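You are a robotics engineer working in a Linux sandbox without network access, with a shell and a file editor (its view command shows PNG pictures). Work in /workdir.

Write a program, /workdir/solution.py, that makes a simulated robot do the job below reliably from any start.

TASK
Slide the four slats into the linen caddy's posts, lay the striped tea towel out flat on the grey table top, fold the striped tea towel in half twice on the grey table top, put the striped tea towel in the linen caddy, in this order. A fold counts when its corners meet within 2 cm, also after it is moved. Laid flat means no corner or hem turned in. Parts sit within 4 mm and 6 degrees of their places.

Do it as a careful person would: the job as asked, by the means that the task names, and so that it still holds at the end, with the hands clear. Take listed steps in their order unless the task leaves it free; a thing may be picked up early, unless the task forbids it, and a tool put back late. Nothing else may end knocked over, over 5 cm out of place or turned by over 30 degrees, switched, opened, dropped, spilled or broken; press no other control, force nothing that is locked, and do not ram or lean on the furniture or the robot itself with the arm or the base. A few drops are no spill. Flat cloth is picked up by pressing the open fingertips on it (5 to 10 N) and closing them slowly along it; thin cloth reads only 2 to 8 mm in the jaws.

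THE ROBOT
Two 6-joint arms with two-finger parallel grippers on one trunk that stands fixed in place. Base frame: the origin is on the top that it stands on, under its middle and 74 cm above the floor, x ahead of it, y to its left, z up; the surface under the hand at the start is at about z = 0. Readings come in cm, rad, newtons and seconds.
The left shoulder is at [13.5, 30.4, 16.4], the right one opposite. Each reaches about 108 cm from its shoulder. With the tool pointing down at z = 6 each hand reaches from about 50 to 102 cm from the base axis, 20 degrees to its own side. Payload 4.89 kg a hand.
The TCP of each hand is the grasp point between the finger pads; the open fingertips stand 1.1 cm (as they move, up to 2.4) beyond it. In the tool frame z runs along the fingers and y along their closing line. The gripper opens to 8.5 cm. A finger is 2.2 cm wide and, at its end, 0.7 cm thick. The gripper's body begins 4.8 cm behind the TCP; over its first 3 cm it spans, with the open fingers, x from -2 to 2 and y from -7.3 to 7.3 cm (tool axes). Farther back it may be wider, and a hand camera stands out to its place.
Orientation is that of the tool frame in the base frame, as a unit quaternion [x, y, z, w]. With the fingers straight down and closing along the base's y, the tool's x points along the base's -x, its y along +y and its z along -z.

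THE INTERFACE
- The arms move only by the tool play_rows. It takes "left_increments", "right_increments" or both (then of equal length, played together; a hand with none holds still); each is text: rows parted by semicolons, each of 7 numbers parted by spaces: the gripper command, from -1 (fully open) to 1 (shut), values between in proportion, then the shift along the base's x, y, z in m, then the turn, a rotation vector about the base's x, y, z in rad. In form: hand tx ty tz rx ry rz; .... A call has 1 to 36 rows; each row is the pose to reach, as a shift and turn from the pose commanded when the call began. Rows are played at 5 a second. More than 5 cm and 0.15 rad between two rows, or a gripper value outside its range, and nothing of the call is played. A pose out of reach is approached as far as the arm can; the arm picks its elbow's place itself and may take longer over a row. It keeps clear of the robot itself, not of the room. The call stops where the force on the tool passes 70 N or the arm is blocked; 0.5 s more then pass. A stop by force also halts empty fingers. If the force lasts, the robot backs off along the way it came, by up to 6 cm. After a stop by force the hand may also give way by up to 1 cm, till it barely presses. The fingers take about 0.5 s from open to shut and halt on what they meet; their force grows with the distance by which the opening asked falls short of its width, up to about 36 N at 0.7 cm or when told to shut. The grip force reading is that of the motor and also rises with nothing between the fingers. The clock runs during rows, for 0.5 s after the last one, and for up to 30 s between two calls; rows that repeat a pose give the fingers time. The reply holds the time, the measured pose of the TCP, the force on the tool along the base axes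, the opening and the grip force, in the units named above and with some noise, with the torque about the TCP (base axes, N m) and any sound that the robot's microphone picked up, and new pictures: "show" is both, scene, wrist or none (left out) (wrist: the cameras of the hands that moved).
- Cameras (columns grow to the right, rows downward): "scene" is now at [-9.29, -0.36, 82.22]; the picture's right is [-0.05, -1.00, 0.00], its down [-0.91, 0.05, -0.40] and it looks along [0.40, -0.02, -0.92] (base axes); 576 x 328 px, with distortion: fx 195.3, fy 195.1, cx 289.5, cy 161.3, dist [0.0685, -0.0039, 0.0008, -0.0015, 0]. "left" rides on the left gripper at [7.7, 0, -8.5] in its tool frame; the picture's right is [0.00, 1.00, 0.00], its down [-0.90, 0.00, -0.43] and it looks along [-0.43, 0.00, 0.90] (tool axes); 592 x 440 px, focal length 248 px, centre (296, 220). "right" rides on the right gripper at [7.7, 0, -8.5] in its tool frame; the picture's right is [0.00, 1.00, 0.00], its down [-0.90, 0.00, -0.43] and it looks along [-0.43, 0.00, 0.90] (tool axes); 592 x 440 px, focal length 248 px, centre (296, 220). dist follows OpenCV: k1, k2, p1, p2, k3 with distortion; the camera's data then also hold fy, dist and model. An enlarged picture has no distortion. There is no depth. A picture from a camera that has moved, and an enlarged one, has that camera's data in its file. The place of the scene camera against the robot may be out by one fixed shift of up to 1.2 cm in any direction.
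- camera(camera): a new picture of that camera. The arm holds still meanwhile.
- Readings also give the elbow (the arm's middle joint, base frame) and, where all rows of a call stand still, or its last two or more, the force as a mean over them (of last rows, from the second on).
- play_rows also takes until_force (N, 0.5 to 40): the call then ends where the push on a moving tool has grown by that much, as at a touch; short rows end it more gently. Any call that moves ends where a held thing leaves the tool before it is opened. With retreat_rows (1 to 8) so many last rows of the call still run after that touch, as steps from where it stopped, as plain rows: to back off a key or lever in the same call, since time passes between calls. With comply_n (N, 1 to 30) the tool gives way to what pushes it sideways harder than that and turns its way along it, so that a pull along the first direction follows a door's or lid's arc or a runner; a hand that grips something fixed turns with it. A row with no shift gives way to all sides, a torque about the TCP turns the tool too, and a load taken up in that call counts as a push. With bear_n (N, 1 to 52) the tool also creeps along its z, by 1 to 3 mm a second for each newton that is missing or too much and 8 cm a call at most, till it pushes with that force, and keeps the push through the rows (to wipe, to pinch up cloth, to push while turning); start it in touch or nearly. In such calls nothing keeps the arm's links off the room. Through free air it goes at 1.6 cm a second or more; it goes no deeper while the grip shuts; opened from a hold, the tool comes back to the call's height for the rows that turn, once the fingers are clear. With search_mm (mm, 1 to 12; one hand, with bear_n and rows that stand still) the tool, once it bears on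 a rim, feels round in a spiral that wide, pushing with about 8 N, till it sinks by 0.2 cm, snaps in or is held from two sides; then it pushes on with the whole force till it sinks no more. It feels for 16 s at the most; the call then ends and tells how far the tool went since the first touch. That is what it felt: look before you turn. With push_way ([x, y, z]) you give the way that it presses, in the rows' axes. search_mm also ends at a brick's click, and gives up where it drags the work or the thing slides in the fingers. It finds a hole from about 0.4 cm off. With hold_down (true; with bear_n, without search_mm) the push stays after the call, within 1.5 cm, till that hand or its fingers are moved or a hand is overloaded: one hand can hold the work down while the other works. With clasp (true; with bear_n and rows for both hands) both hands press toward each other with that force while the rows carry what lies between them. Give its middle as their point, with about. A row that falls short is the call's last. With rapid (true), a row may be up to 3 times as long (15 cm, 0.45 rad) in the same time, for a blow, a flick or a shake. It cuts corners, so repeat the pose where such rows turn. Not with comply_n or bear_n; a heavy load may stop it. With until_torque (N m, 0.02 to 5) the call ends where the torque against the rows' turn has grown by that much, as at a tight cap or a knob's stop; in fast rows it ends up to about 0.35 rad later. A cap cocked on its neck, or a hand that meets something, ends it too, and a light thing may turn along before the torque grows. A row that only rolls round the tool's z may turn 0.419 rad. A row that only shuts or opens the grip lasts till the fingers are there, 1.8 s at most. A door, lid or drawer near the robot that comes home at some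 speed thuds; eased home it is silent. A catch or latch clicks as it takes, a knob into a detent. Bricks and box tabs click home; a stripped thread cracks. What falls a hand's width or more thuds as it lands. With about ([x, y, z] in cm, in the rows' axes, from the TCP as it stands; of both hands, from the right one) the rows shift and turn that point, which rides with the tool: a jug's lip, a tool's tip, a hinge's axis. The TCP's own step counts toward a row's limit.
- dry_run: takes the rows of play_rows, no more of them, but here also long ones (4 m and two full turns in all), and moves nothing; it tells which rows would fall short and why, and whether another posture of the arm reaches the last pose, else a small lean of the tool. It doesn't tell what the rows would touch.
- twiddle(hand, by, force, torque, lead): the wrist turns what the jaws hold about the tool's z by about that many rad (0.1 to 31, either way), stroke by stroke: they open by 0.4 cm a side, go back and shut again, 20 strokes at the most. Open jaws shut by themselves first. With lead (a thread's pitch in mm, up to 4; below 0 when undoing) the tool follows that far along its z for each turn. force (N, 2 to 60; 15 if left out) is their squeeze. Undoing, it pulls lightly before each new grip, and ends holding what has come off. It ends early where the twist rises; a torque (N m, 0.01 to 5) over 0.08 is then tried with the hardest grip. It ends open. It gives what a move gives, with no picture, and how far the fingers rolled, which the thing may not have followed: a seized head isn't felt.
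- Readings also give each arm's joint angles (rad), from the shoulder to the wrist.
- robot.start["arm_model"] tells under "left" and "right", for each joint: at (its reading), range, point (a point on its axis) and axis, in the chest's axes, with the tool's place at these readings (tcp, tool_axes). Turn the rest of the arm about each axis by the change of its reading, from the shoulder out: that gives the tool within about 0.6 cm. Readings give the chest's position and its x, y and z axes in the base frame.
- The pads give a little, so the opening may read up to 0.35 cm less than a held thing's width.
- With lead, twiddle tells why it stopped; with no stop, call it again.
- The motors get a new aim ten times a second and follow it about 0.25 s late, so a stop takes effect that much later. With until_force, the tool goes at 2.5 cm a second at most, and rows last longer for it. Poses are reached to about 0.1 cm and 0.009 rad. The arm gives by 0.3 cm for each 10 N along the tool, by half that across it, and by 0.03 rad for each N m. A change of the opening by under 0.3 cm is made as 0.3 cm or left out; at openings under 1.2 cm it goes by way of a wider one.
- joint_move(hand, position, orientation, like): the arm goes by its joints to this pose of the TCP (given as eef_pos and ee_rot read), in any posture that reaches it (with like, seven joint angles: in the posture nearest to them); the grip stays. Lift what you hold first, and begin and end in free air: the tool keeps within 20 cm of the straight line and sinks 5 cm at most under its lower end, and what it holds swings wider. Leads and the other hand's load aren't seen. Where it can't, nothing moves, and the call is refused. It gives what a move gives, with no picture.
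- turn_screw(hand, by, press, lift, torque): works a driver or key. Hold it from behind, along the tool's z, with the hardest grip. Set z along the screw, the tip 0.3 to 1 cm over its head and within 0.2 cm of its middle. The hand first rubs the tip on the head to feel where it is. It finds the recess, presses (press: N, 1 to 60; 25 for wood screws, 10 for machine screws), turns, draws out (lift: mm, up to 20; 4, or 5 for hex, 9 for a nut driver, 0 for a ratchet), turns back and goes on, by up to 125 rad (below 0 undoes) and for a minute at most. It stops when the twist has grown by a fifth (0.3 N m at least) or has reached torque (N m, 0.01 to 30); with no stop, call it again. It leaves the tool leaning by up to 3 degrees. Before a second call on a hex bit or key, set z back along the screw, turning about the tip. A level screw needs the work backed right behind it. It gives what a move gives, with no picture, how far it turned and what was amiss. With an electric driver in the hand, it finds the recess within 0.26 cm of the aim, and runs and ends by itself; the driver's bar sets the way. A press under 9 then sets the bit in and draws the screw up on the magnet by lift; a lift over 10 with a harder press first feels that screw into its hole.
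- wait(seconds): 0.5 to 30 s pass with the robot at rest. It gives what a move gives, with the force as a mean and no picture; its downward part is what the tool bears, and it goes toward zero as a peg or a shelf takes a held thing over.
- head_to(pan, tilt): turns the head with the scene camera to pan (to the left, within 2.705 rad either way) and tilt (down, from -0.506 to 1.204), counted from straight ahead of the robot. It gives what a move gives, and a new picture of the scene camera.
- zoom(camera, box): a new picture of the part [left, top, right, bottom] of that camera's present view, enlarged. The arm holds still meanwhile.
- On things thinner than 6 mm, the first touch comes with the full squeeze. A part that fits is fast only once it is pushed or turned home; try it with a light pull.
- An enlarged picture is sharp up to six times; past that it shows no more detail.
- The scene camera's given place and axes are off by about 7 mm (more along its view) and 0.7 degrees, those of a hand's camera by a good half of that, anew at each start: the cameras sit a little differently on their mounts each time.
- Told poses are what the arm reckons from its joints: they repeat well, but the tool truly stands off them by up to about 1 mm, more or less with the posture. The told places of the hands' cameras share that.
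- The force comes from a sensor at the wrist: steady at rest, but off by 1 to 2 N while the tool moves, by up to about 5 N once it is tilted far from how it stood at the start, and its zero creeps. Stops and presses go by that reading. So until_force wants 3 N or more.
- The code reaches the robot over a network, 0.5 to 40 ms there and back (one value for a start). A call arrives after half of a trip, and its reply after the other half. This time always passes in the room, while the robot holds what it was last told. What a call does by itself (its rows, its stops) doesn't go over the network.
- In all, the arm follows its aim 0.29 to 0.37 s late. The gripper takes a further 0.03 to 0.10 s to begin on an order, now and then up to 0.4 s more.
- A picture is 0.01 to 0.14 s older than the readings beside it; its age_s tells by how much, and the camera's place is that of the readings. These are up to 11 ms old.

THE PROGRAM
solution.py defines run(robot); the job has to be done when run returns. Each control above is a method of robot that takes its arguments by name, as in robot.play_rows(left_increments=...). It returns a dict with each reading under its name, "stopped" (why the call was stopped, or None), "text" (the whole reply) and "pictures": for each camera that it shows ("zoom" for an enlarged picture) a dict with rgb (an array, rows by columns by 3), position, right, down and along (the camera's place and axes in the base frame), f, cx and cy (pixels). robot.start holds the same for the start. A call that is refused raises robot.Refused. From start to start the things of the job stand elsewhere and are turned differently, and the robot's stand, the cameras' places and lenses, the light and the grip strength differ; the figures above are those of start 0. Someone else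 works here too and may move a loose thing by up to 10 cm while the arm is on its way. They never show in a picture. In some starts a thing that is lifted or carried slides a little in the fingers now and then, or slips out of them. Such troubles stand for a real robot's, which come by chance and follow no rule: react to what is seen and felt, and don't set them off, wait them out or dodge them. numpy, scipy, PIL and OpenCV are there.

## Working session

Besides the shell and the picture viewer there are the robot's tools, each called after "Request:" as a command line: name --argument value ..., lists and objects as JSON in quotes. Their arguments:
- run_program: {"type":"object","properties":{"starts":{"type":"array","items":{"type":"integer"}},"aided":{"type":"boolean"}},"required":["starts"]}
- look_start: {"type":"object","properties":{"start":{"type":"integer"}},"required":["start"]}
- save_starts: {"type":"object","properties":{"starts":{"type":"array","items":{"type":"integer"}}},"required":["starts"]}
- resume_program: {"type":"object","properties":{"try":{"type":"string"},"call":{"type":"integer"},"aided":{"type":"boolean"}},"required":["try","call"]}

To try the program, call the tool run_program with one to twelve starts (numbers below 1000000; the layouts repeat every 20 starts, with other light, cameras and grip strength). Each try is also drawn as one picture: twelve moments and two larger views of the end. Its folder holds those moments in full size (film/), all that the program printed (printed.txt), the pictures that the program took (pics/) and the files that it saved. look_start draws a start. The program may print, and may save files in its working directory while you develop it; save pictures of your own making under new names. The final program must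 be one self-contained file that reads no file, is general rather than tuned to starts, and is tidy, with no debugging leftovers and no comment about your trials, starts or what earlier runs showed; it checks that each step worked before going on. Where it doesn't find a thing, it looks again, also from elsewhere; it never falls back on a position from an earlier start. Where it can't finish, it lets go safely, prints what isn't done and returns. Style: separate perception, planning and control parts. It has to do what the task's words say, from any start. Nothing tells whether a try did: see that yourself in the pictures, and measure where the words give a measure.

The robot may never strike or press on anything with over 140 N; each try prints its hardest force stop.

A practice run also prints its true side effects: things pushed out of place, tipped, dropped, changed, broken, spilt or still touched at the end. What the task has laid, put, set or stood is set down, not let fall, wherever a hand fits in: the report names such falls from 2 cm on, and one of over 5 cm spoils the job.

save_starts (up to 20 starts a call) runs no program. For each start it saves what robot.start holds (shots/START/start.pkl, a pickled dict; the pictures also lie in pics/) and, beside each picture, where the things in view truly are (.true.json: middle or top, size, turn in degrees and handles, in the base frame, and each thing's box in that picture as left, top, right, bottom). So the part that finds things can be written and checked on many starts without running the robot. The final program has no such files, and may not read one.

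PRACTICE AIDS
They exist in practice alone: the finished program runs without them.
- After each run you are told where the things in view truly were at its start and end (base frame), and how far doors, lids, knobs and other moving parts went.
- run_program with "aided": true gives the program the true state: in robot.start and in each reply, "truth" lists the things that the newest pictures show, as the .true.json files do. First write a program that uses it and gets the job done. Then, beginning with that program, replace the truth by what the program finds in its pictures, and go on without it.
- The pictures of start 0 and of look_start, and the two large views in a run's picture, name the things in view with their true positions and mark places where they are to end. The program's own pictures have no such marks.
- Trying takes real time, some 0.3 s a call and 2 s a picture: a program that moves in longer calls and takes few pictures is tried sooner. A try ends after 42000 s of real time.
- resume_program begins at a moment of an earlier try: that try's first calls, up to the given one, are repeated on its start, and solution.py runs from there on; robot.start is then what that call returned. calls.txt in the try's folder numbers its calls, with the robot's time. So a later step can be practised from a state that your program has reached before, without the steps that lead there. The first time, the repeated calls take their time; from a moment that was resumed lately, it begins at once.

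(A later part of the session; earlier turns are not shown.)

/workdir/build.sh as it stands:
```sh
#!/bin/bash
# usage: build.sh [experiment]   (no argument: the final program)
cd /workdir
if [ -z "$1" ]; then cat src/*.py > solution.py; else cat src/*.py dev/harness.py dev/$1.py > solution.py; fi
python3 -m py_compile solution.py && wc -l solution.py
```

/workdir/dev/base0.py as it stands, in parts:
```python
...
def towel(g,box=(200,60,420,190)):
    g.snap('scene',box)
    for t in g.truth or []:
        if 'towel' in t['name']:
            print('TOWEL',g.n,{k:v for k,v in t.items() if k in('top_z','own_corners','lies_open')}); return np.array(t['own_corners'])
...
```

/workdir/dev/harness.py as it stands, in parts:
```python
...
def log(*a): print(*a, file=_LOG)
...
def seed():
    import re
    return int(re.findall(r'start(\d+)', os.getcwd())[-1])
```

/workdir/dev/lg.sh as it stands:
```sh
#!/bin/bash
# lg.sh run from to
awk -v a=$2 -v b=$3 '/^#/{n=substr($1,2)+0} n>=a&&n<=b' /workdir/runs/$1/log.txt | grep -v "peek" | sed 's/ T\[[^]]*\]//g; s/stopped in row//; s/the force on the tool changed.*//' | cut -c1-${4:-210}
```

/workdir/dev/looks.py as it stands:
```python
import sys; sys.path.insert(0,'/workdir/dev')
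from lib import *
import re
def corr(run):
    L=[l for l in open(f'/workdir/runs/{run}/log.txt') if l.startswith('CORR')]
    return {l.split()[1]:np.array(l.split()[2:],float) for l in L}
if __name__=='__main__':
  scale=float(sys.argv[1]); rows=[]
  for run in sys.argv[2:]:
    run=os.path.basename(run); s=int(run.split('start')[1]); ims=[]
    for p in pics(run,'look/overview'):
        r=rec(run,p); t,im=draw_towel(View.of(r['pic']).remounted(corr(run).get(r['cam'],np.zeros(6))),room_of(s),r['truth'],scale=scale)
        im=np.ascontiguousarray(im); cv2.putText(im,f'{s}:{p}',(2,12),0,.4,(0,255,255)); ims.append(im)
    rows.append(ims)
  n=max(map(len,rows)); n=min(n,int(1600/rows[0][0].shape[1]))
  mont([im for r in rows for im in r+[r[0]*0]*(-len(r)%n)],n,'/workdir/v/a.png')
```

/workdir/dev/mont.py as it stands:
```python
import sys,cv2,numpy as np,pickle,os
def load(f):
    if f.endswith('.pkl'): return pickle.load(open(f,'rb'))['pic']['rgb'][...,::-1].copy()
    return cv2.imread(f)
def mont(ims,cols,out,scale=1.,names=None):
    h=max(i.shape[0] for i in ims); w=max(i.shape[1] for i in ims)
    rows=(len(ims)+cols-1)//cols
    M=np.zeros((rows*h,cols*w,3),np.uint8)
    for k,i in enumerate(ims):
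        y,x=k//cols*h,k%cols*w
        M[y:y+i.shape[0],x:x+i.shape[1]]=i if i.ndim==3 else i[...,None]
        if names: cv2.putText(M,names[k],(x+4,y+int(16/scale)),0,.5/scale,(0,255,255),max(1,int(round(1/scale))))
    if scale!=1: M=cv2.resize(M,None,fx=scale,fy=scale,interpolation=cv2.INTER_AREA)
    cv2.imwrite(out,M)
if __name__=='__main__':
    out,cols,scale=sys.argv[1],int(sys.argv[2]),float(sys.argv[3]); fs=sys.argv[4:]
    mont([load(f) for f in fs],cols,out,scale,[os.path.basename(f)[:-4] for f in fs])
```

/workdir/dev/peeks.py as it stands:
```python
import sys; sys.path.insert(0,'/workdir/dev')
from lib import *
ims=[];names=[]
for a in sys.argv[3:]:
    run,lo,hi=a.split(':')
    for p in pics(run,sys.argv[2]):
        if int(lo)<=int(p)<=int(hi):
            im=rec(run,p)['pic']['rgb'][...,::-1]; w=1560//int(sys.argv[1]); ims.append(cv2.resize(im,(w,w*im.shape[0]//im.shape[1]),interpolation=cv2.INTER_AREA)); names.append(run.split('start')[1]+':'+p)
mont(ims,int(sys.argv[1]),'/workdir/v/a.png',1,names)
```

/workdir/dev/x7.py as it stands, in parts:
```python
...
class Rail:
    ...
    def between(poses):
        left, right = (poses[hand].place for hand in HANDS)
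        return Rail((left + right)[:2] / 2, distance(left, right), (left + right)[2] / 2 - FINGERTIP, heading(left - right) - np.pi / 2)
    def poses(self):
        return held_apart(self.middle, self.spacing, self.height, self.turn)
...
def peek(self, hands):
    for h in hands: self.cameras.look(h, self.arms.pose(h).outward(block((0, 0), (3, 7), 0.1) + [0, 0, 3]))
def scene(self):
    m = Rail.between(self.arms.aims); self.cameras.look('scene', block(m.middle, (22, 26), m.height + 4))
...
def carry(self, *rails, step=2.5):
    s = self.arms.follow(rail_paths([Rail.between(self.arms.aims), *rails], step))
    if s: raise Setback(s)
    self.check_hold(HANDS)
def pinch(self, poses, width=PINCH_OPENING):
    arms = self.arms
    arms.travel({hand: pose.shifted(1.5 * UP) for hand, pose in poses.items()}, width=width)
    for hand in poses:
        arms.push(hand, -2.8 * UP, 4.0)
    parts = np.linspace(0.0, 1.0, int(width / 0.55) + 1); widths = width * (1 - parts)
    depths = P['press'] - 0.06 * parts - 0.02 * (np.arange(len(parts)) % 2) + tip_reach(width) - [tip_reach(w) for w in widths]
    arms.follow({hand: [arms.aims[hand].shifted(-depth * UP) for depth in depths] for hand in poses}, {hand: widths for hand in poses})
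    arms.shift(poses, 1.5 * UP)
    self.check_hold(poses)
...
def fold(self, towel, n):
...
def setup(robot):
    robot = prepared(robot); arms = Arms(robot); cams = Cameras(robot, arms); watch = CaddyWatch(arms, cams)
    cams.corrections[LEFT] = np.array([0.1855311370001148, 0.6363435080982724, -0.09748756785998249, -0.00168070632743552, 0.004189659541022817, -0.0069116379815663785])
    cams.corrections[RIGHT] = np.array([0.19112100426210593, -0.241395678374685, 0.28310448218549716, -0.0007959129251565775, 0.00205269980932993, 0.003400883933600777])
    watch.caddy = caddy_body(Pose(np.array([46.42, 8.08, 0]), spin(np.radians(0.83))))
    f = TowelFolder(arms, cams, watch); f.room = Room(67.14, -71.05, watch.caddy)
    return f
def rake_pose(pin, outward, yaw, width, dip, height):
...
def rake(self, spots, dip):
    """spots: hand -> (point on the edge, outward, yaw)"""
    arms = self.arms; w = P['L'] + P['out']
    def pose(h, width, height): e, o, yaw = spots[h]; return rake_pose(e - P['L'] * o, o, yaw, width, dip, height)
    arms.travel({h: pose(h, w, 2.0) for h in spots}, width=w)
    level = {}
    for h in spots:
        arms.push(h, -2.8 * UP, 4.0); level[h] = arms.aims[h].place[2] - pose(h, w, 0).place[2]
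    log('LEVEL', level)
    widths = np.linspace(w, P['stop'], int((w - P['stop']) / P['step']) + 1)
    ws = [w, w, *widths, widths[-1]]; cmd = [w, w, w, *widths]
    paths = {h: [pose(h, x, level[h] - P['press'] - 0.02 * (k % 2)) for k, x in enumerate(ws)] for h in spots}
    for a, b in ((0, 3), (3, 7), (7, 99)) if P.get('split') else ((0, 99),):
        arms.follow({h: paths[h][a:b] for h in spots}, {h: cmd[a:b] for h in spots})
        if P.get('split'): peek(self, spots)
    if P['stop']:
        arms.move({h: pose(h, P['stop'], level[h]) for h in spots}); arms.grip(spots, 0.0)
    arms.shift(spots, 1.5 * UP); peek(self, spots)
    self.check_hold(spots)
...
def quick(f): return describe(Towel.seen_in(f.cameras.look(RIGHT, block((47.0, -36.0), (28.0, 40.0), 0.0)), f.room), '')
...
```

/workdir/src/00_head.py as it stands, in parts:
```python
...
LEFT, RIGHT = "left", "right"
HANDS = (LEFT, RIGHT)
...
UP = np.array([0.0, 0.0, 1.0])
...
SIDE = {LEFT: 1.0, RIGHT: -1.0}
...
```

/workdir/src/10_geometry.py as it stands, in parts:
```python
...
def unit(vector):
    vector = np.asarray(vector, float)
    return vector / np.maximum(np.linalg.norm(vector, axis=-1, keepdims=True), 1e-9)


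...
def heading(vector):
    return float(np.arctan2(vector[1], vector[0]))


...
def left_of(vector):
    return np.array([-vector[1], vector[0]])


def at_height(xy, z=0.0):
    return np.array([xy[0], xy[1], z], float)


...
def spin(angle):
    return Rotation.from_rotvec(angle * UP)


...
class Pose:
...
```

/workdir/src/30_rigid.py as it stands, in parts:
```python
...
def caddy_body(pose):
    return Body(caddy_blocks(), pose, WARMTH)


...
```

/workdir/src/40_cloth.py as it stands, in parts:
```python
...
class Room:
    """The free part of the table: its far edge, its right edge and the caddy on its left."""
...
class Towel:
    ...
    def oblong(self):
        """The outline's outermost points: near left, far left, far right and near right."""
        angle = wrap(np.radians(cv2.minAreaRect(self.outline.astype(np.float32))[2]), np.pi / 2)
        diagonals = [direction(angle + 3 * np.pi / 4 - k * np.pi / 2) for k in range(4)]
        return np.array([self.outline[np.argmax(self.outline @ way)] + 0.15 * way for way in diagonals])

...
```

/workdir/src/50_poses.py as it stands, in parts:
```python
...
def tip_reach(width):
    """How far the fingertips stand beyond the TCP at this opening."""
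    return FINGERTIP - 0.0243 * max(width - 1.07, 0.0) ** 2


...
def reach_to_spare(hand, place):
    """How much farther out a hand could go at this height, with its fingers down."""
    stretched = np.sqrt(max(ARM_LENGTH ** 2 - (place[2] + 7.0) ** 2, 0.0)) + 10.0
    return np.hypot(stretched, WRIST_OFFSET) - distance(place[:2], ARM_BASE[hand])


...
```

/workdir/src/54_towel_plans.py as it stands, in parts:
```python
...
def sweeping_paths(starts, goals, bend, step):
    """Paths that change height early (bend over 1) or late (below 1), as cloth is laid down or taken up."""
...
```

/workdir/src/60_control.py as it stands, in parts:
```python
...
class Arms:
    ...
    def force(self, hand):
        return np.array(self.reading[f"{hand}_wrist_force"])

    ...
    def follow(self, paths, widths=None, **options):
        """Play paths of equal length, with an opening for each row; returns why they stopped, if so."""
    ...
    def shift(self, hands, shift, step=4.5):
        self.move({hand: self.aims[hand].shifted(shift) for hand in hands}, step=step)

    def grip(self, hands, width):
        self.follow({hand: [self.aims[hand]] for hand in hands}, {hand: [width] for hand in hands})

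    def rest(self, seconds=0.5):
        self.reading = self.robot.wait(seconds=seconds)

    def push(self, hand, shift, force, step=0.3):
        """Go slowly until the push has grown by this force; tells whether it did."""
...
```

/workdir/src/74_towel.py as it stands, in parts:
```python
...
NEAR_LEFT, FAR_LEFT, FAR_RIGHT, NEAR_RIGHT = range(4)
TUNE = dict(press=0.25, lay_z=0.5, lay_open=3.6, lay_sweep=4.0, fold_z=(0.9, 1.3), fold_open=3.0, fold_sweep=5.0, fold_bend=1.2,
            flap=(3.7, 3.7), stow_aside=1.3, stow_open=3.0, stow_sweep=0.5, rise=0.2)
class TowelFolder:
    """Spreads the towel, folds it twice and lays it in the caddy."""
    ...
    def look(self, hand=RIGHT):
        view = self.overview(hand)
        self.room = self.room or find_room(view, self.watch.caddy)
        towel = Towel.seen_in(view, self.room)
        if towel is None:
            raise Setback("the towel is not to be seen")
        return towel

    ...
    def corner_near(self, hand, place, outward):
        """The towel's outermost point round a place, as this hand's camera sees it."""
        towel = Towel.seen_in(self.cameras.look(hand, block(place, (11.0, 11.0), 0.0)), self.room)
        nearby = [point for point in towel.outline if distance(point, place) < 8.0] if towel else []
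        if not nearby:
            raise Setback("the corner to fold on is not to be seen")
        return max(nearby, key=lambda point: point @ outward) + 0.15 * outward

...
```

View /workdir/start0/pics/000_scene.png

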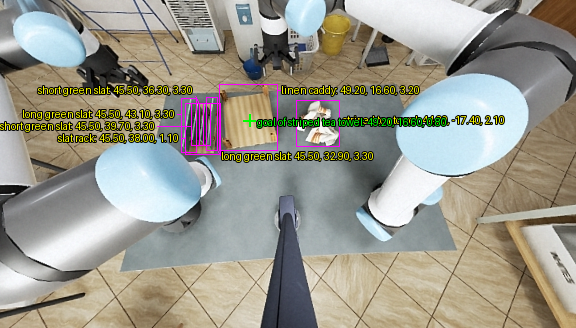

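```bash
cd /workdir && grep -h "CORR\|find_room" runs/015_start2/log.txt | cut -c1-300; dev/lg.sh 015_start2 76 84 330; sed -n '1,200p' dev/lib.py
```

```text
CORR left 0.13554866676066388 -0.049106308005222296 -0.3200754148910142 0.0006797379406269778 0.005971330252512671 0.001101897146836067
CORR right 0.06415596591885174 0.1032520377822253 -0.3943691659255608 0.00035289282853893857 -0.0025488754512740836 -0.000725277284488535
  > find_room Room(67.074, -70.966, BP([46.91  7.62  0.  ] y0.47)[0. 0.]) (0.1s)
#76 t=148.5 go/spread/let_go/grip | r [57.85, -53.46, 3.72] y78.9 F[-0.2, -0.1, -0.3] op3.64 
#77 t=152.6 go/spread/let_go/travel/move | r [47.42, -41.92, 29.99] y0.1 F[-0.1, 0.1, -0.2] op3.64 
#78 t=154.7 go/spread/look/overview/travel/move | l [48.0, 42.01, 29.98] y0.2 F[0.4, -0.5, -0.4] op8.5 | r [48.71, -33.32, 44.45] y0.1 F[0.2, 1.4, -0.6] op8.47 
#79 t=155.8 go/spread/look/overview/rest | l [48.0, 42.01, 29.98] y0.2 F[0.5, -0.2, -0.3] op8.5 | r [48.73, -33.33, 44.44] y0.1 F[-0.1, 1.1, -0.7] op8.47 
#80 PIC right go/spread/look/overview/look ([[60.2, -54.8, 0.1], [30.4, -53.8, 0.1], [31.8, -7.9, 0.1], [62.6, -9.5, 0.2]], 1.0, 1.2)
TOWEL  area 1.07 size [31.12 45.74 29.82 46.16] uneven 1.3 oblong [[31.8, -7.7], [62.8, -9.5], [60.2, -55.2], [30.4, -53.9]] [([30.7, -54.0], 0.98), ([59.9, -55.2], 1.06), ([62.7, -9.6], 0.95), ([32.1, -7.7], 1.01)]
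STAGE flat
#81 t=162.7 go/fold_length/pinch/travel/move | l [61.47, -10.63, 3.96] y177.1 F[0.6, -0.2, 0.6] op3.64 | r [32.51, -8.95, 4.0] y-3.2 F[0.2, -0.7, 1.8] op3.57 
#82 t=164.8 go/fold_length/pinch/push | l [61.49, -10.66, 2.49] y177.1 F[0.1, 0.4, 1.9] op3.64 STOP  8 (left hand): 
#83 t=165.8 go/fold_length/pinch/push | r [32.47, -8.99, 3.9] y-3.2 F[-0.1, -0.5, -0.3] op3.57 STOP  2 (right hand): 
#84 t=169.1 go/fold_length/pinch | l [61.53, -10.7, 2.59] y177.0 F[0.8, -1.4, 5.5] op0.24 | r [32.49, -8.96, 3.75] y-3.2 F[0.4, -0.4, -0.1] op0.0 
import glob,pickle,json,sys,time,os
for _f in sorted(glob.glob('/workdir/src/*.py')): exec(compile(open(_f).read(),_f,'exec'),globals())
from mont import mont
np.set_printoptions(precision=3,suppress=True,linewidth=170)
def snap(run,name): return View.of(pickle.load(open(f'/workdir/runs/{run}/snap_{name}.pkl','rb'))['pic'])
def truth0(s): return json.load(open(f'/workdir/shots/{s%20}/pics/000_scene.true.json'))['things']
def drawm(m,pose,s=2):
    im=cv2.resize(m.view.rgb[...,::-1],None,fx=s,fy=s,interpolation=cv2.INTER_CUBIC); e=m.errors(pose)
    for p,q,x in zip(m.view.pixels(pose.outward(m.points)),m.pixels,e):
        cv2.circle(im,tuple(np.round((p+.5)*s-.5).astype(int).tolist()),1,(255,0,0) if abs(x)<1 else (0,0,255),-1)
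    return im
def rec(run,name): return pickle.load(open(f'/workdir/runs/{run}/snap_{int(name):03d}.pkl','rb'))
def tagged(run,tag):
    L=open(f'/workdir/runs/{run}/log.txt').read().split('\n')
    return ['%03d'%int(L[i-1].split()[0][1:]) for i,l in enumerate(L) if l.startswith(tag)]
def pics(run,pat=''):
    return ['%03d'%int(l.split()[0][1:]) for l in open(f'/workdir/runs/{run}/log.txt') if ' PIC ' in l and pat in l]
def u8(x,lo=0,hi=1): return np.clip((np.asarray(x,float)-lo)/(hi-lo)*255,0,255).astype(np.uint8)
def room_of(s):
    T=truth0(s); c=[t for t in T if t['name']=='linen caddy'][0]; tb=[t for t in T if 'table' in t['name']][0]
    return Room(tb['top'][0]+39.5,tb['top'][1]-59.45,caddy_body(Pose(at_height(c['centre']),spin(np.radians(c['yaw']-90)))))
def draw_towel(v,room,truth=None,box=((-46,3),(-2,72)),scale=1.):
    rgb,seen=v.from_above(TOWEL_MAP,CLOTH_TOP); im=rgb[...,::-1].astype(np.uint8).copy(); im[~seen]=0; t=Towel.seen_in(v,room)
    px=lambda p: tuple(int(round(x)) for x in TOWEL_MAP.cells(p)[::-1])
    if t:
        cv2.polylines(im,[np.array([px(p) for p in t.outline])],True,(0,0,255),1)
        for c in t.corners:
            cv2.circle(im,px(c.place),4,(0,255,0) if c.is_true else (255,0,255),1)
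            if c.score>0: cv2.line(im,px(c.place),px(c.place+5*c.score*c.hem),(0,200,0),2)
    for th in truth or []:
        for c in th.get('own_corners',[]): cv2.circle(im,px(c),2,(255,0,0),-1)
    a=TOWEL_MAP.cells([room.far+box[0][0],room.right+box[1][0]]).astype(int).clip(0); b=TOWEL_MAP.cells([room.far+box[0][1],room.right+box[1][1]]).astype(int)
    im=im[a[0]:b[0],a[1]:b[1]][::-1,::-1]
    return t,cv2.resize(im,None,fx=scale,fy=scale,interpolation=cv2.INTER_AREA)
```

```bash
cd /workdir && cp dev/base6.py dev/base7.py && python3 - <<'E'
p='/workdir/dev/base7.py'; s=open(p).read()
s=s.replace("""    f = TowelFolder(arms, cams, watch); f.room = Room(67.14, -71.05, watch.caddy)
""","""    if seed() == 2:
        cams.corrections[LEFT] = np.array([0.13554866676066388, -0.049106308005222296, -0.3200754148910142, 0.0006797379406269778, 0.005971330252512671, 0.001101897146836067])
        cams.corrections[RIGHT] = np.array([0.06415596591885174, 0.1032520377822253, -0.3943691659255608, 0.00035289282853893857, -0.0025488754512740836, -0.000725277284488535])
        watch.caddy = caddy_body(Pose(np.array([46.91, 7.62, 0]), spin(np.radians(0.47))))
    f = TowelFolder(arms, cams, watch); f.room = Room(67.14, -71.05, watch.caddy)
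    for h in HANDS: log('CORR', h, *cams.corrections[h])
""")
s=s.replace("arms.push(hand, -2.8 * UP, 4.0)","touch(arms, hand)").replace("arms.push(h, -2.8 * UP, 4.0)","touch(arms, h)")
s+='''
def touch(arms, h):
    for _ in range(3):
        before = arms.force(h)[2]
        arms.push(h, -3.0 * UP, 4.0)
        if arms.pose(h).place[2] - tip_reach(arms.widths[h]) < 0.8: return
def fold2z(self, towel):
    arms, c = self.arms, towel.oblong()
    along = unit(c[FAR_LEFT] - c[NEAR_LEFT]); out = left_of(along)
    a = P['aside2']
    spots = {LEFT: (c[FAR_LEFT] - a * along - 0.3 * out, out, heading(-along)), RIGHT: (c[NEAR_LEFT] + P['asideN'] * along - 0.3 * out, out, heading(along))}
    rake(self, spots, P['dip'])
    rail = Rail.between(arms.aims)
    hang = 31.0 - P['L']
    def at(y, h): return Rail(np.array([rail.middle[0], y]), rail.spacing, h, -np.pi / 2)
    y0 = self.room.left + P['y0']
    y1 = self.room.left - 30.0
    while reach_to_spare(LEFT, at(y1, 11.0).poses()[LEFT].place) < 0: y1 += 0.5
    carry(self, at(rail.middle[1] - 6.0, 18.0), at(y0, hang + P['h0']), step=2.5); arms.rest(); scene(self)
    carry(self, at(y0 - 1.0, hang + P['h1']), at(y1, hang - 15.0), step=2.0); arms.rest(); scene(self)
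    carry(self, at(y1 + 1.5, hang - 17.0), step=2.0); arms.rest()
    along, out = np.array([1.0, 0.0]), np.array([0.0, 1.0])
    expected = {h: at(y1, 0).middle + SIDE[h] * 11.5 * along + 16.5 * out for h in HANDS}
    targets = {h: self.corner_near(h, expected[h], unit(SIDE[h] * along + out)) for h in HANDS}
    log('TARGETS', targets, 'expected', expected)
    along = unit(targets[LEFT] - targets[RIGHT]); out = left_of(along)
    goal = Rail(targets[LEFT] - (a + rail.spacing / 2) * along - P['flap'] * out, rail.spacing, P['z2'], heading(along) - np.pi / 2)
    arms.follow(sweeping_paths(arms.aims, goal.poses(), 1.2, 2.0)); peek(self, HANDS)
    arms.grip(HANDS, P['open']); peek(self, HANDS)
    for d in P['sweeps']: arms.shift(HANDS, at_height(d * out), step=1.0); peek(self, HANDS)
    arms.shift(HANDS, 3 * UP); peek(self, HANDS)
'''
open(p,'w').write(s)
E
cat dev/base7.py - > dev/x7.py <<'E'
P = dict(press=0.25, aside=(2.5, 1.5), w=(4.7, 5.0), z=(0.6, 0.9), L=4.2, out=1.0, dip=0.2, stop=0.0, step=0.45, aside2=2.0, asideN=2.0, y0=-3.0, h0=1.5, h1=0.0, flap=4.3, z2=1.0, open=2.5, sweeps=(3.0, 3.5))
TUNE['rise'] = 0.0
def go(robot):
    f = setup(robot); arms = f.arms; log(P); t = quick(f)
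    fold(f, t, 0); t = f.look(); log('STAGE fold1')
    fold2z(f, t); t = f.look(); log('STAGE fold2')
E
head -3 runs/035_start1/log.txt | tail -1; grep -h "^{" runs/035_start1/log.txt; ./build.sh x7
```

```text
#3 PIC right go/setup/prepared ([[56.4, -38.6, 2.5], [57.4, -8.4, 1.3], [57.1, -8.4, 0.4], [56.2, -39.6, 0.1]], 0.52, 2.5)
{'press': 0.3, 'L': 4.2, 'out': 0.9, 'step': 0.4, 'stop': 1.0, 'dip': 0.2, 'aside': 1.6, 'flap': 4.0, 'z': 0.9, 'open': 3.0, 'sweeps': (2.0, 2.0, 2.5), 'split': True}
1867 solution.py
```

```bash
cd /workdir && sed -i 's/stop=0.0, step=0.45/stop=1.0, step=0.4/' dev/x7.py && ./build.sh x7
```

```text
1867 solution.py
```

Request:
resume_program --try "015_start2" --call 80 --aided true

```text
start 2: the program ran to its end; ended at 271 s after 65 calls; force stops 0; side effects: none; picture: runs/037_start2/film.png
truly, at the start (base frame, cm): linen caddy middle [46.8, 7.6, 3.2], turned 90.0 degrees; long green slat middle [46.1, 24.2, 3.3], turned 174.0 degrees; short green slat middle [46.5, 27.6, 3.3], turned 174.0 degrees; short green slat middle [46.9, 30.9, 3.3], turned 174.0 degrees; long green slat middle [47.2, 34.3, 3.3], turned 174.0 degrees; striped tea towel middle [44.3, -27.4, 2.1], its own corners [[32.4, -29.8, 0.1], [35.9, -20.3, 0.1], [41.0, -20.1, 0.1], [53.1, -34.0, 0.1]], 21% lying open; grey table top top [27.0, -11.0, 0.0], turned 90.0 degrees; linen caddy top [46.8, 7.6, 0.8], turned 90.0 degrees; slat rack middle [46.7, 29.3, 1.1], turned 84.0 degrees
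truly, at the end (base frame, cm): linen caddy middle [47.3, 9.3, 3.2], turned 88.0 degrees; long green slat middle [46.1, 24.2, 3.3], turned 174.0 degrees; short green slat middle [46.5, 27.6, 3.3], turned 174.0 degrees; short green slat middle [46.9, 30.9, 3.3], turned 174.0 degrees; long green slat middle [47.2, 34.3, 3.3], turned 174.0 degrees; striped tea towel middle [43.5, -13.8, 0.5], its own corners [[54.8, -12.0, 0.7], [57.4, -11.1, 0.3], [56.9, -10.8, 0.5], [53.4, -9.3, 0.5]], 27% lying open; grey table top top [27.0, -11.0, 0.0], turned 90.0 degrees; linen caddy top [47.3, 9.3, 0.8], turned 88.0 degrees; slat rack middle [46.7, 29.3, 1.1], turned 84.0 degrees
```

```bash
cd /workdir && dev/lg.sh 037_start2 4 70 230 | cut -c1-230; python3 dev/peeks.py 4 scene 037_start2:0:99 && cp v/a.png v/b.png; python3 dev/peeks.py 4 fold2z 037_start2:0:99 && cp v/a.png v/c.png;  python3 dev/looks.py 1 runs/037_start2
```

```text
#4 PIC scene go/setup/prepared ([[60.2, -54.8, 0.1], [30.4, -53.8, 0.1], [31.8, -7.9, 0.1], [62.6, -9.5, 0.2]], 1.0, 1.2)
CORR left 0.13554866676066388 -0.049106308005222296 -0.3200754148910142 0.0006797379406269778 0.005971330252512671 0.001101897146836067
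CORR right 0.06415596591885174 0.1032520377822253 -0.3943691659255608 0.00035289282853893857 -0.0025488754512740836 -0.000725277284488535
{'press': 0.25, 'aside': (2.5, 1.5), 'w': (4.7, 5.0), 'z': (0.6, 0.9), 'L': 4.2, 'out': 1.0, 'dip': 0.2, 'stop': 1.0, 'step': 0.4, 'aside2': 2.0, 'asideN': 2.0, 'y0': -3.0, 'h0': 1.5, 'h1': 0.0, 'flap': 4.3, 'z2': 1.0, 'open': 2.5
#5 PIC right go/quick/look ([[60.2, -54.8, 0.1], [30.4, -53.8, 0.1], [31.8, -7.9, 0.1], [62.6, -9.5, 0.2]], 1.0, 1.2)
TOWEL  area 1.07 size [30.94 45.94 29.67 46.41] uneven 1.3 oblong [[31.9, -7.6], [62.8, -9.3], [60.2, -55.2], [30.5, -54.0]] [([30.6, -53.9], 0.97), ([60.1, -55.1], 1.04), ([62.7, -9.4], 0.92), ([32.0, -7.7], 1.01)]
#6 t=163.8 go/fold/pinch/travel/move | l [54.63, -31.91, 3.97] y177.3 F[0.7, 0.2, 0.2] op4.72 | r [33.78, -30.94, 3.99] y-2.6 F[-0.2, 0.3, -0.3] op4.69 
#7 t=166.0 go/fold/pinch/touch/push | l [54.64, -31.89, 2.31] y177.3 F[0.6, 0.3, 1.8] op4.72 STOP  8 (left hand): 
#8 t=168.1 go/fold/pinch/touch/push | r [33.73, -30.92, 2.32] y-2.6 F[0.1, -0.2, 1.4] op4.72 STOP  8 (right hand): 
#9 t=182.3 go/fold/pinch | l [54.63, -31.88, 2.53] y177.3 F[1.2, 0.4, 1.8] op0.21 | r [33.79, -30.93, 2.53] y-2.6 F[-8.5, 0.7, 35.4] op0.21 
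#10 t=183.2 go/fold/pinch/shift/move | l [54.63, -31.86, 3.89] y177.3 F[0.0, -0.1, -0.3] op0.21 | r [33.73, -30.94, 3.88] y-2.8 F[-0.2, 0.0, -0.5] op0.21 
#13 t=187.2 go/fold/carry | l [54.66, -26.09, 27.46] y177.2 F[0.1, -0.6, -1.2] op0.21 | r [33.75, -25.14, 27.45] y-2.8 F[-0.1, -0.5, -0.9] op0.21 
#14 PIC scene go/fold/scene/look ([[61.3, -28.0, 3.4], [30.9, -25.1, 3.8], [31.3, -24.7, 3.7], [61.2, -27.0, 4.5]], 0.07, 26.6)
#15 t=194.7 go/fold/carry | l [66.15, -15.14, 27.56] y-89.9 F[0.3, 0.0, -0.6] op0.21 | r [66.12, -36.04, 27.49] y89.8 F[0.1, 0.0, -0.4] op0.24 
#16 t=195.7 go/fold/rest | l [66.13, -15.15, 27.54] y-89.9 F[0.2, -0.4, -0.2] op0.21 | r [66.12, -36.07, 27.49] y89.8 F[-0.2, 0.3, -0.6] op0.24 
#17 PIC scene go/fold/scene/look ([[67.9, -8.6, 3.4], [65.6, -38.7, 3.8], [65.3, -38.6, 3.8], [66.8, -8.7, 4.6]], 0.07, 26.7)
#18 t=202.3 go/fold/carry | l [36.08, -15.17, 3.07] y-89.9 F[1.0, 0.2, 0.9] op0.24 | r [36.06, -36.08, 2.98] y89.8 F[0.2, 0.3, 0.5] op0.24 
#21 t=203.4 go/fold/grip | l [36.08, -15.17, 3.06] y-89.9 F[1.1, 0.2, 0.2] op3.01 | r [36.06, -36.08, 2.98] y89.8 F[0.2, 0.1, 0.1] op3.04 
#24 t=204.4 go/fold/release/grip | l [36.08, -15.17, 3.07] y-89.9 F[1.0, 0.3, 0.2] op3.01 | r [36.06, -36.08, 2.98] y89.8 F[0.5, -0.2, 0.0] op3.04 
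#25 t=207.1 go/fold/release/move | l [31.04, -15.13, 6.06] y-89.9 F[0.4, -0.3, -0.4] op3.04 | r [30.97, -36.07, 6.01] y89.8 F[0.1, -0.2, -0.6] op3.04 
#26 t=211.8 go/look/overview/travel/move | l [48.05, 42.02, 29.94] y0.0 F[0.5, -0.9, 0.0] op8.5 | r [49.32, -33.43, 44.38] y-0.0 F[0.0, 0.8, -0.4] op8.5 
#27 t=212.9 go/look/overview/rest | l [48.05, 42.0, 29.95] y0.0 F[0.8, -0.5, 0.2] op8.5 | r [49.32, -33.43, 44.38] y0.1 F[0.1, 0.9, -0.5] op8.5 
#28 PIC right go/look/overview/look ([[58.0, -8.1, 0.1], [57.3, -39.2, 0.6], [56.7, -39.0, 0.2], [56.0, -7.7, 0.1]], 0.52, 1.7)
TOWEL  area 0.55 size [23.5  31.21 23.39 32.46] uneven 1.0 oblong [[34.8, -7.6], [58.3, -8.0], [57.7, -39.2], [34.3, -40.0]] [([34.4, -39.9], 1.02), ([57.6, -39.1], 0.98), ([58.2, -8.1], 1.02), ([34.9, -7.7], 0.91)]
STAGE fold1
#29 t=219.8 go/fold2z/rake/travel/move | l [56.27, -9.84, 3.93] y179.0 F[0.6, 0.1, 0.4] op5.21 | r [36.68, -9.48, 3.89] y-1.0 F[-0.2, -0.1, -0.1] op5.25 
#30 t=222.0 go/fold2z/rake/touch/push | l [56.31, -9.87, 2.23] y179.0 F[0.2, 0.7, 2.0] op5.21 STOP  8 (left hand): 
#31 t=224.2 go/fold2z/rake/touch/push | r [36.7, -9.48, 2.22] y-1.0 F[-0.3, 0.0, 1.3] op5.25 STOP  8 (right hand): 
LEVEL {'left': np.float64(0.28947760083994734), 'right': np.float64(0.27947760083994755)}
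#32 t=232.9 go/fold2z/rake | l [56.23, -11.86, 2.6] y179.0 F[0.0, 0.8, 4.8] op1.01 | r [36.74, -11.41, 2.63] y-0.9 F[1.0, -1.7, 7.2] op1.08 
#33 t=233.8 go/fold2z/rake/move | l [56.23, -11.84, 2.71] y178.9 F[0.3, 0.6, 0.2] op1.01 | r [36.67, -11.48, 2.7] y-0.9 F[1.3, 0.1, 2.1] op1.01 
#34 t=239.5 go/fold2z/rake/grip | l [56.22, -11.84, 2.73] y179.0 F[-0.1, 0.6, -0.1] op0.28 | r [36.68, -11.48, 2.71] y-0.9 F[0.4, -0.2, 3.2] op0.38 
#35 t=240.4 go/fold2z/rake/shift/move | l [56.23, -11.82, 4.16] y179.0 F[-0.3, 0.0, 0.0] op0.28 | r [36.65, -11.51, 4.13] y-0.9 F[0.6, -0.4, -0.4] op0.32 
#38 t=245.2 go/fold2z/carry | l [56.25, -7.32, 30.8] y-180.0 F[-0.3, 0.1, -0.1] op0.28 | r [36.68, -7.25, 30.7] y0.3 F[0.7, -0.3, -0.4] op0.32 
#39 t=246.2 go/fold2z/rest | l [56.23, -7.34, 30.77] y179.9 F[-0.1, 0.1, 0.0] op0.28 | r [36.69, -7.26, 30.7] y0.3 F[0.4, -0.5, -0.6] op0.32 
#40 PIC scene go/fold2z/scene/look ([[56.6, -7.3, 29.1], [56.4, -8.2, 1.5], [56.2, -8.0, 1.5], [54.5, -4.8, 28.0]], 0.08, 30.9)
#41 t=250.5 go/fold2z/carry | l [56.21, -30.3, 14.28] y179.9 F[-0.1, 0.3, 0.0] op0.28 | r [36.63, -30.28, 14.21] y0.3 F[0.7, 0.1, -0.3] op0.32 
#42 t=251.6 go/fold2z/rest | l [56.22, -30.29, 14.29] y179.9 F[-0.4, 0.5, 0.1] op0.28 | r [36.63, -30.27, 14.21] y0.3 F[0.5, 0.3, -0.3] op0.32 
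#43 PIC scene go/fold2z/scene/look ([[56.6, -30.2, 12.6], [56.9, -9.8, 0.6], [56.4, -9.8, 0.9], [54.4, -27.7, 11.5]], 0.35, 14.4)
#44 t=252.9 go/fold2z/carry | l [56.21, -28.78, 12.22] y-180.0 F[-0.5, -0.3, 0.2] op0.28 | r [36.68, -28.79, 12.21] y0.3 F[0.1, -0.1, -0.1] op0.32 
#45 t=253.9 go/fold2z/rest | l [56.21, -28.78, 12.23] y-180.0 F[-0.5, -0.2, 0.5] op0.28 | r [36.68, -28.79, 12.2] y0.3 F[0.4, 0.0, -0.2] op0.32 
#46 PIC left go/fold2z/corner_near/look ([[56.6, -28.7, 10.6], [56.9, -9.8, 0.6], [56.4, -9.8, 0.9], [54.5, -26.2, 9.4]], 0.34, 12.4)
#47 PIC right go/fold2z/corner_near/look ([[56.6, -28.7, 10.6], [56.9, -9.8, 0.6], [56.4, -9.8, 0.9], [54.5, -26.2, 9.4]], 0.34, 12.4)
TARGETS {'left': array([56.77, -9.42]), 'right': array([34.21, -8.64])} expected {'left': array([ 57.94, -13.75]), 'right': array([ 34.94, -13.75])}
#48 t=257.6 go/fold2z | l [54.67, -13.72, 3.49] y178.4 F[-0.6, 0.0, -0.2] op0.28 | r [35.11, -13.09, 3.46] y-1.9 F[1.0, -0.9, 1.4] op0.35 
#51 t=258.7 go/fold2z/grip | l [54.67, -13.72, 3.49] y177.9 F[0.8, -0.3, 0.1] op2.48 | r [35.12, -13.05, 3.35] y-1.9 F[-0.3, -0.1, 0.0] op2.55 
#54 t=260.3 go/fold2z/shift/move | l [54.82, -10.72, 3.44] y177.9 F[0.3, -0.4, 0.2] op2.48 | r [35.22, -10.03, 3.41] y-1.9 F[-0.4, -0.3, -0.1] op2.55 
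#57 t=262.5 go/fold2z/shift/move | l [54.93, -7.19, 3.45] y177.9 F[0.3, 0.0, 0.5] op2.48 | r [35.31, -6.54, 3.46] y-1.8 F[0.1, -2.1, 2.3] op2.52 
#60 t=263.4 go/fold2z/shift/move | l [54.9, -7.21, 6.45] y177.9 F[0.3, 0.1, -0.3] op2.48 | r [35.31, -6.54, 6.4] y-1.9 F[-0.2, -0.1, -0.3] op2.55 
#63 t=270.0 go/look/overview/travel/move | l [48.07, 41.94, 30.01] y0.3 F[0.5, 0.2, -0.2] op8.47 | r [49.25, -33.4, 44.41] y0.1 F[-0.2, 1.0, -0.3] op8.5 
#64 t=271.0 go/look/overview/rest | l [48.07, 41.94, 29.99] y0.2 F[0.7, 0.4, -0.3] op8.47 | r [49.24, -33.39, 44.4] y0.1 F[-0.3, 1.0, -0.3] op8.5 
#65 PIC right go/look/overview/look ([[54.8, -12.0, 0.7], [57.4, -11.1, 0.3], [56.9, -10.8, 0.5], [53.4, -9.3, 0.5]], 0.27, 2.6)
TOWEL  area 0.28 size [25.21 14.07 23.96 11.86] uneven 2.6 oblong [[33.2, -4.9], [57.7, -11.0], [52.5, -24.1], [29.9, -16.3]] [([57.5, -11.0], 1.03), ([33.2, -5.0], 0.73)]
STAGE fold2
```

View /workdir/v/c.png

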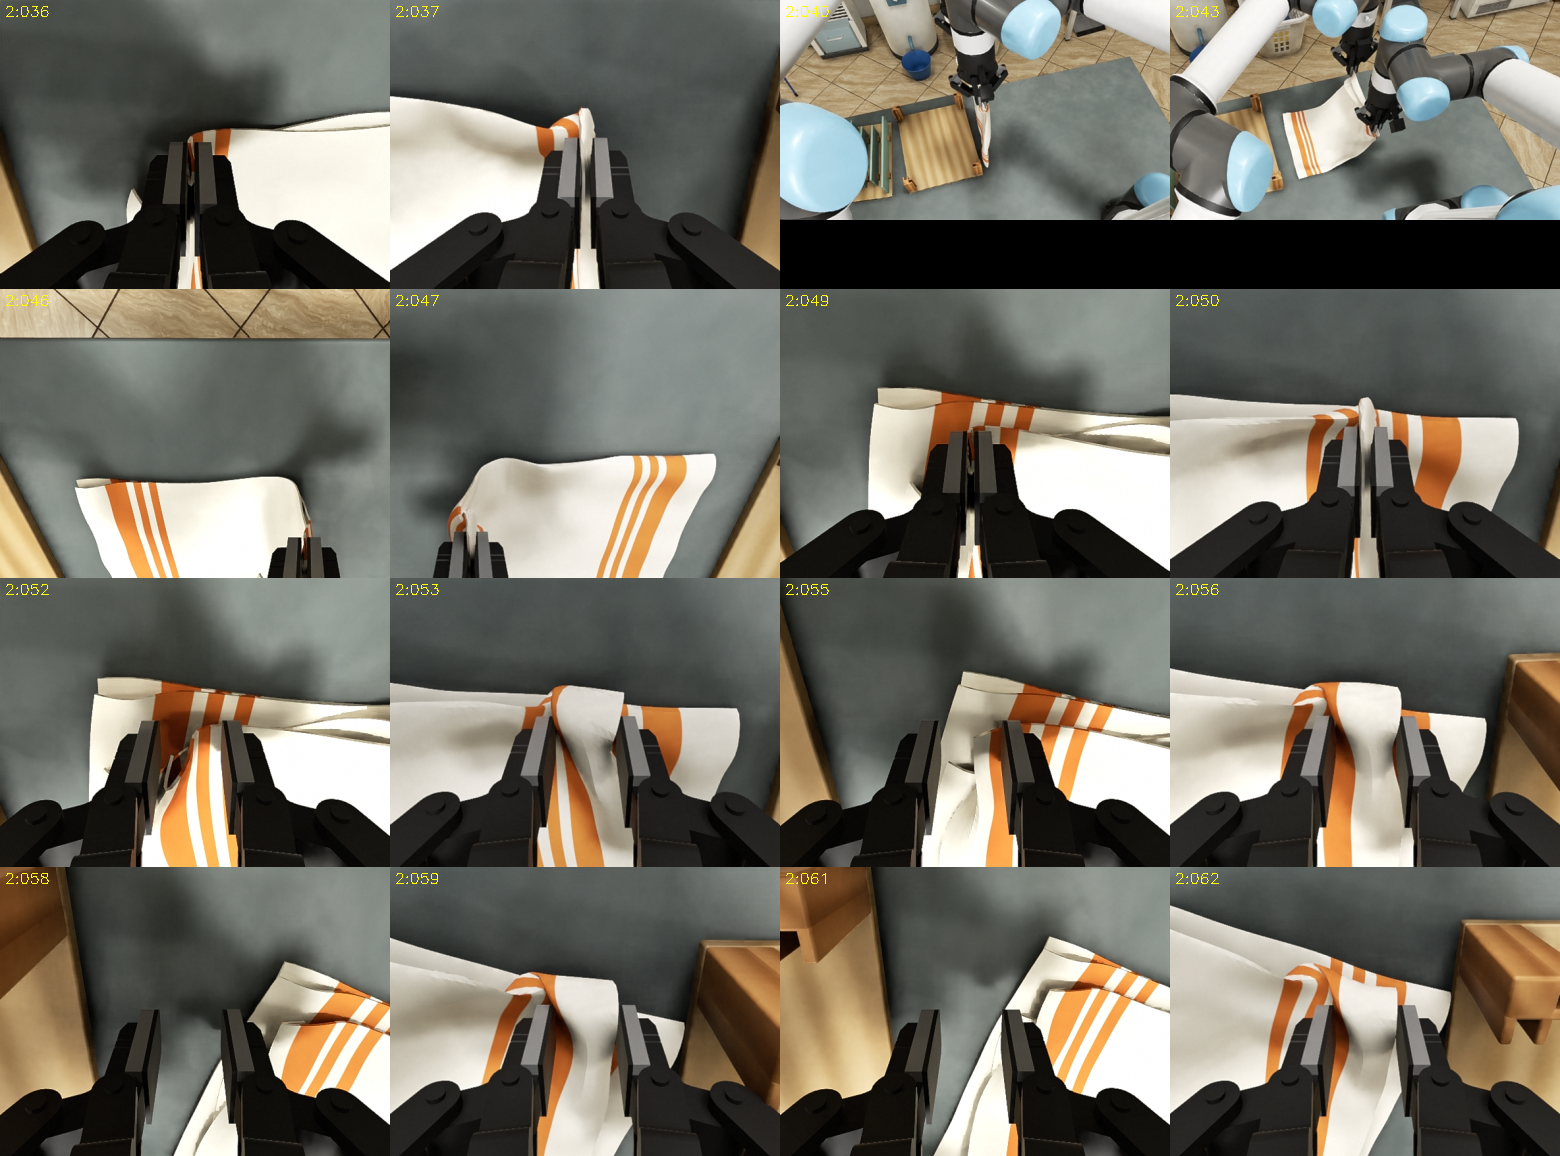

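View /workdir/v/a.png

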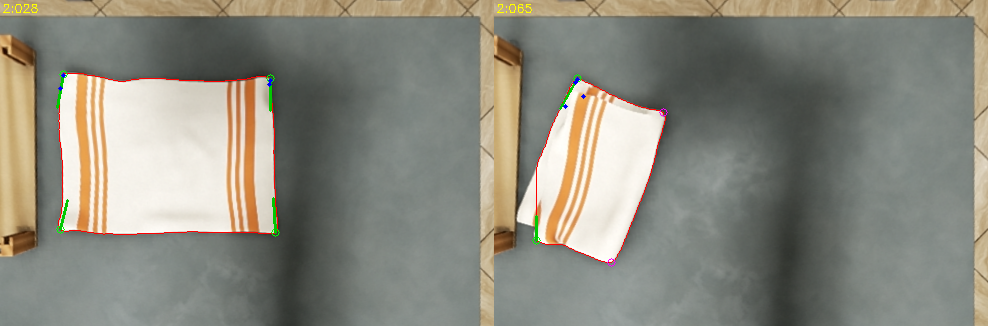

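```bash
cd /workdir && for r in 017 018 019 020 021 022 023 024 025 026 027 028 029 030 031 032 033 034; do echo "== $r $(grep -h '^{' runs/${r}_start1/log.txt | head -1 | cut -c1-170)"; grep -h "PIC scene\|overview/look" runs/${r}_start1/log.txt | grep -v prepared | sed 's/.*look (//' | uniq | awk 'NR==1||NR==2{print} END{print}' | cut -c1-120; done
```

```text
== 017 {'press': 0.28, 'aside': 1.5, 'w': 5.0, 'step': 0.55, 'bear': 0, 'single': True, 'fade': 0.06}

== 018 {'press': 0.55, 'aside': 1.5, 'w': 5.0, 'step': 0.55, 'bear': 0, 'single': True, 'fade': 0.06}

== 019 {'press': 0.28, 'aside': 1.5, 'w': 5.0, 'step': 0.55, 'bear': 9, 'single': True, 'fade': 0.06}

== 020 {'press': 0.4, 'aside': 2.5, 'w': 6.5, 'step': 0.55, 'bear': 0, 'single': True, 'fade': 0.06}

== 021 {'press': 0.4, 'aside': 2.0, 'w': 5.0, 'step': 0.55, 'fade': 0.06, 'off': 0.0}

== 022 {'press': 0.33, 'aside': 2.2, 'w': 5.0, 'step': 0.55, 'stop': 2.0, 'rise': 0.2}

== 023 {'press': 0.33, 'aside': 2.2, 'w': 6.0, 'step': 0.55, 'stop': 2.2, 'rise': 0.3}

== 024 {'press': 0.33, 'aside': 2.2, 'w': 4.5, 'step': 0.55, 'stop': 1.8, 'rise': 0.1}

== 025 {'press': 0.3, 'aside': 2.2, 'w': 3.6, 'step': 0.55, 'off': 0.0}

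== 026 {'press': 0.3, 'aside': 2.2, 'w': 3.6, 'step': 0.55, 'off': 0.45}

== 027 {'press': 0.3, 'aside': 2.2, 'w': 5.0, 'step': 0.55, 'off': 0.0}

== 028 {'press': 0.3, 'aside': 2.2, 'w': 3.6, 'step': 0.55, 'off': -0.45}

== 029 {'press': 0.3, 'aside': 2.2, 'w': 7.2, 'step': 0.55, 'off': 0.3}

== 030 

== 031 {'press': 0.3, 'w': 4.6, 'step': 0.55, 'off': 0.0, 'stop': 0.0, 'rise': 0.0}
[[59.8, -7.8, 2.1], [56.8, -8.2, 0.1], [58.4, -9.2, 0.1], [61.0, -8.4, 0.1]], 0.26, 4.3)
[[59.8, -7.8, 2.1], [56.8, -8.2, 0.1], [58.4, -9.2, 0.1], [61.0, -8.4, 0.1]], 0.26, 4.3)
== 032 {'press': 0.3, 'w': 4.6, 'step': 0.55, 'off': 0.0, 'stop': 1.3, 'rise': 0.0}
[[59.5, -8.3, 2.4], [59.9, -8.9, 0.1], [60.8, -10.3, 0.1], [60.9, -8.2, 0.1]], 0.26, 4.1)
[[59.5, -8.3, 2.4], [59.9, -8.9, 0.1], [60.8, -10.3, 0.1], [60.9, -8.2, 0.1]], 0.26, 4.1)
== 033 {'press': 0.3, 'w': 4.6, 'step': 0.55, 'off': 0.3, 'stop': 1.3, 'rise': 0.0}
[[59.0, -7.9, 2.2], [59.3, -9.5, 0.1], [59.6, -10.0, 0.2], [60.3, -8.6, 0.1]], 0.27, 3.0)
[[59.0, -7.9, 2.2], [59.3, -9.5, 0.1], [59.6, -10.0, 0.2], [60.3, -8.6, 0.1]], 0.27, 3.0)
== 034 {'press': 0.3, 'w': 4.6, 'step': 0.55, 'off': -0.3, 'stop': 1.3, 'rise': 0.0}
[[59.4, -7.6, 1.4], [60.2, -9.3, 0.1], [53.3, -27.1, 0.1], [65.4, -29.4, 0.1]], 0.33, 4.7)
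[[59.4, -7.6, 1.4], [60.2, -9.3, 0.1], [53.3, -27.1, 0.1], [65.4, -29.4, 0.1]], 0.33, 4.7)
```

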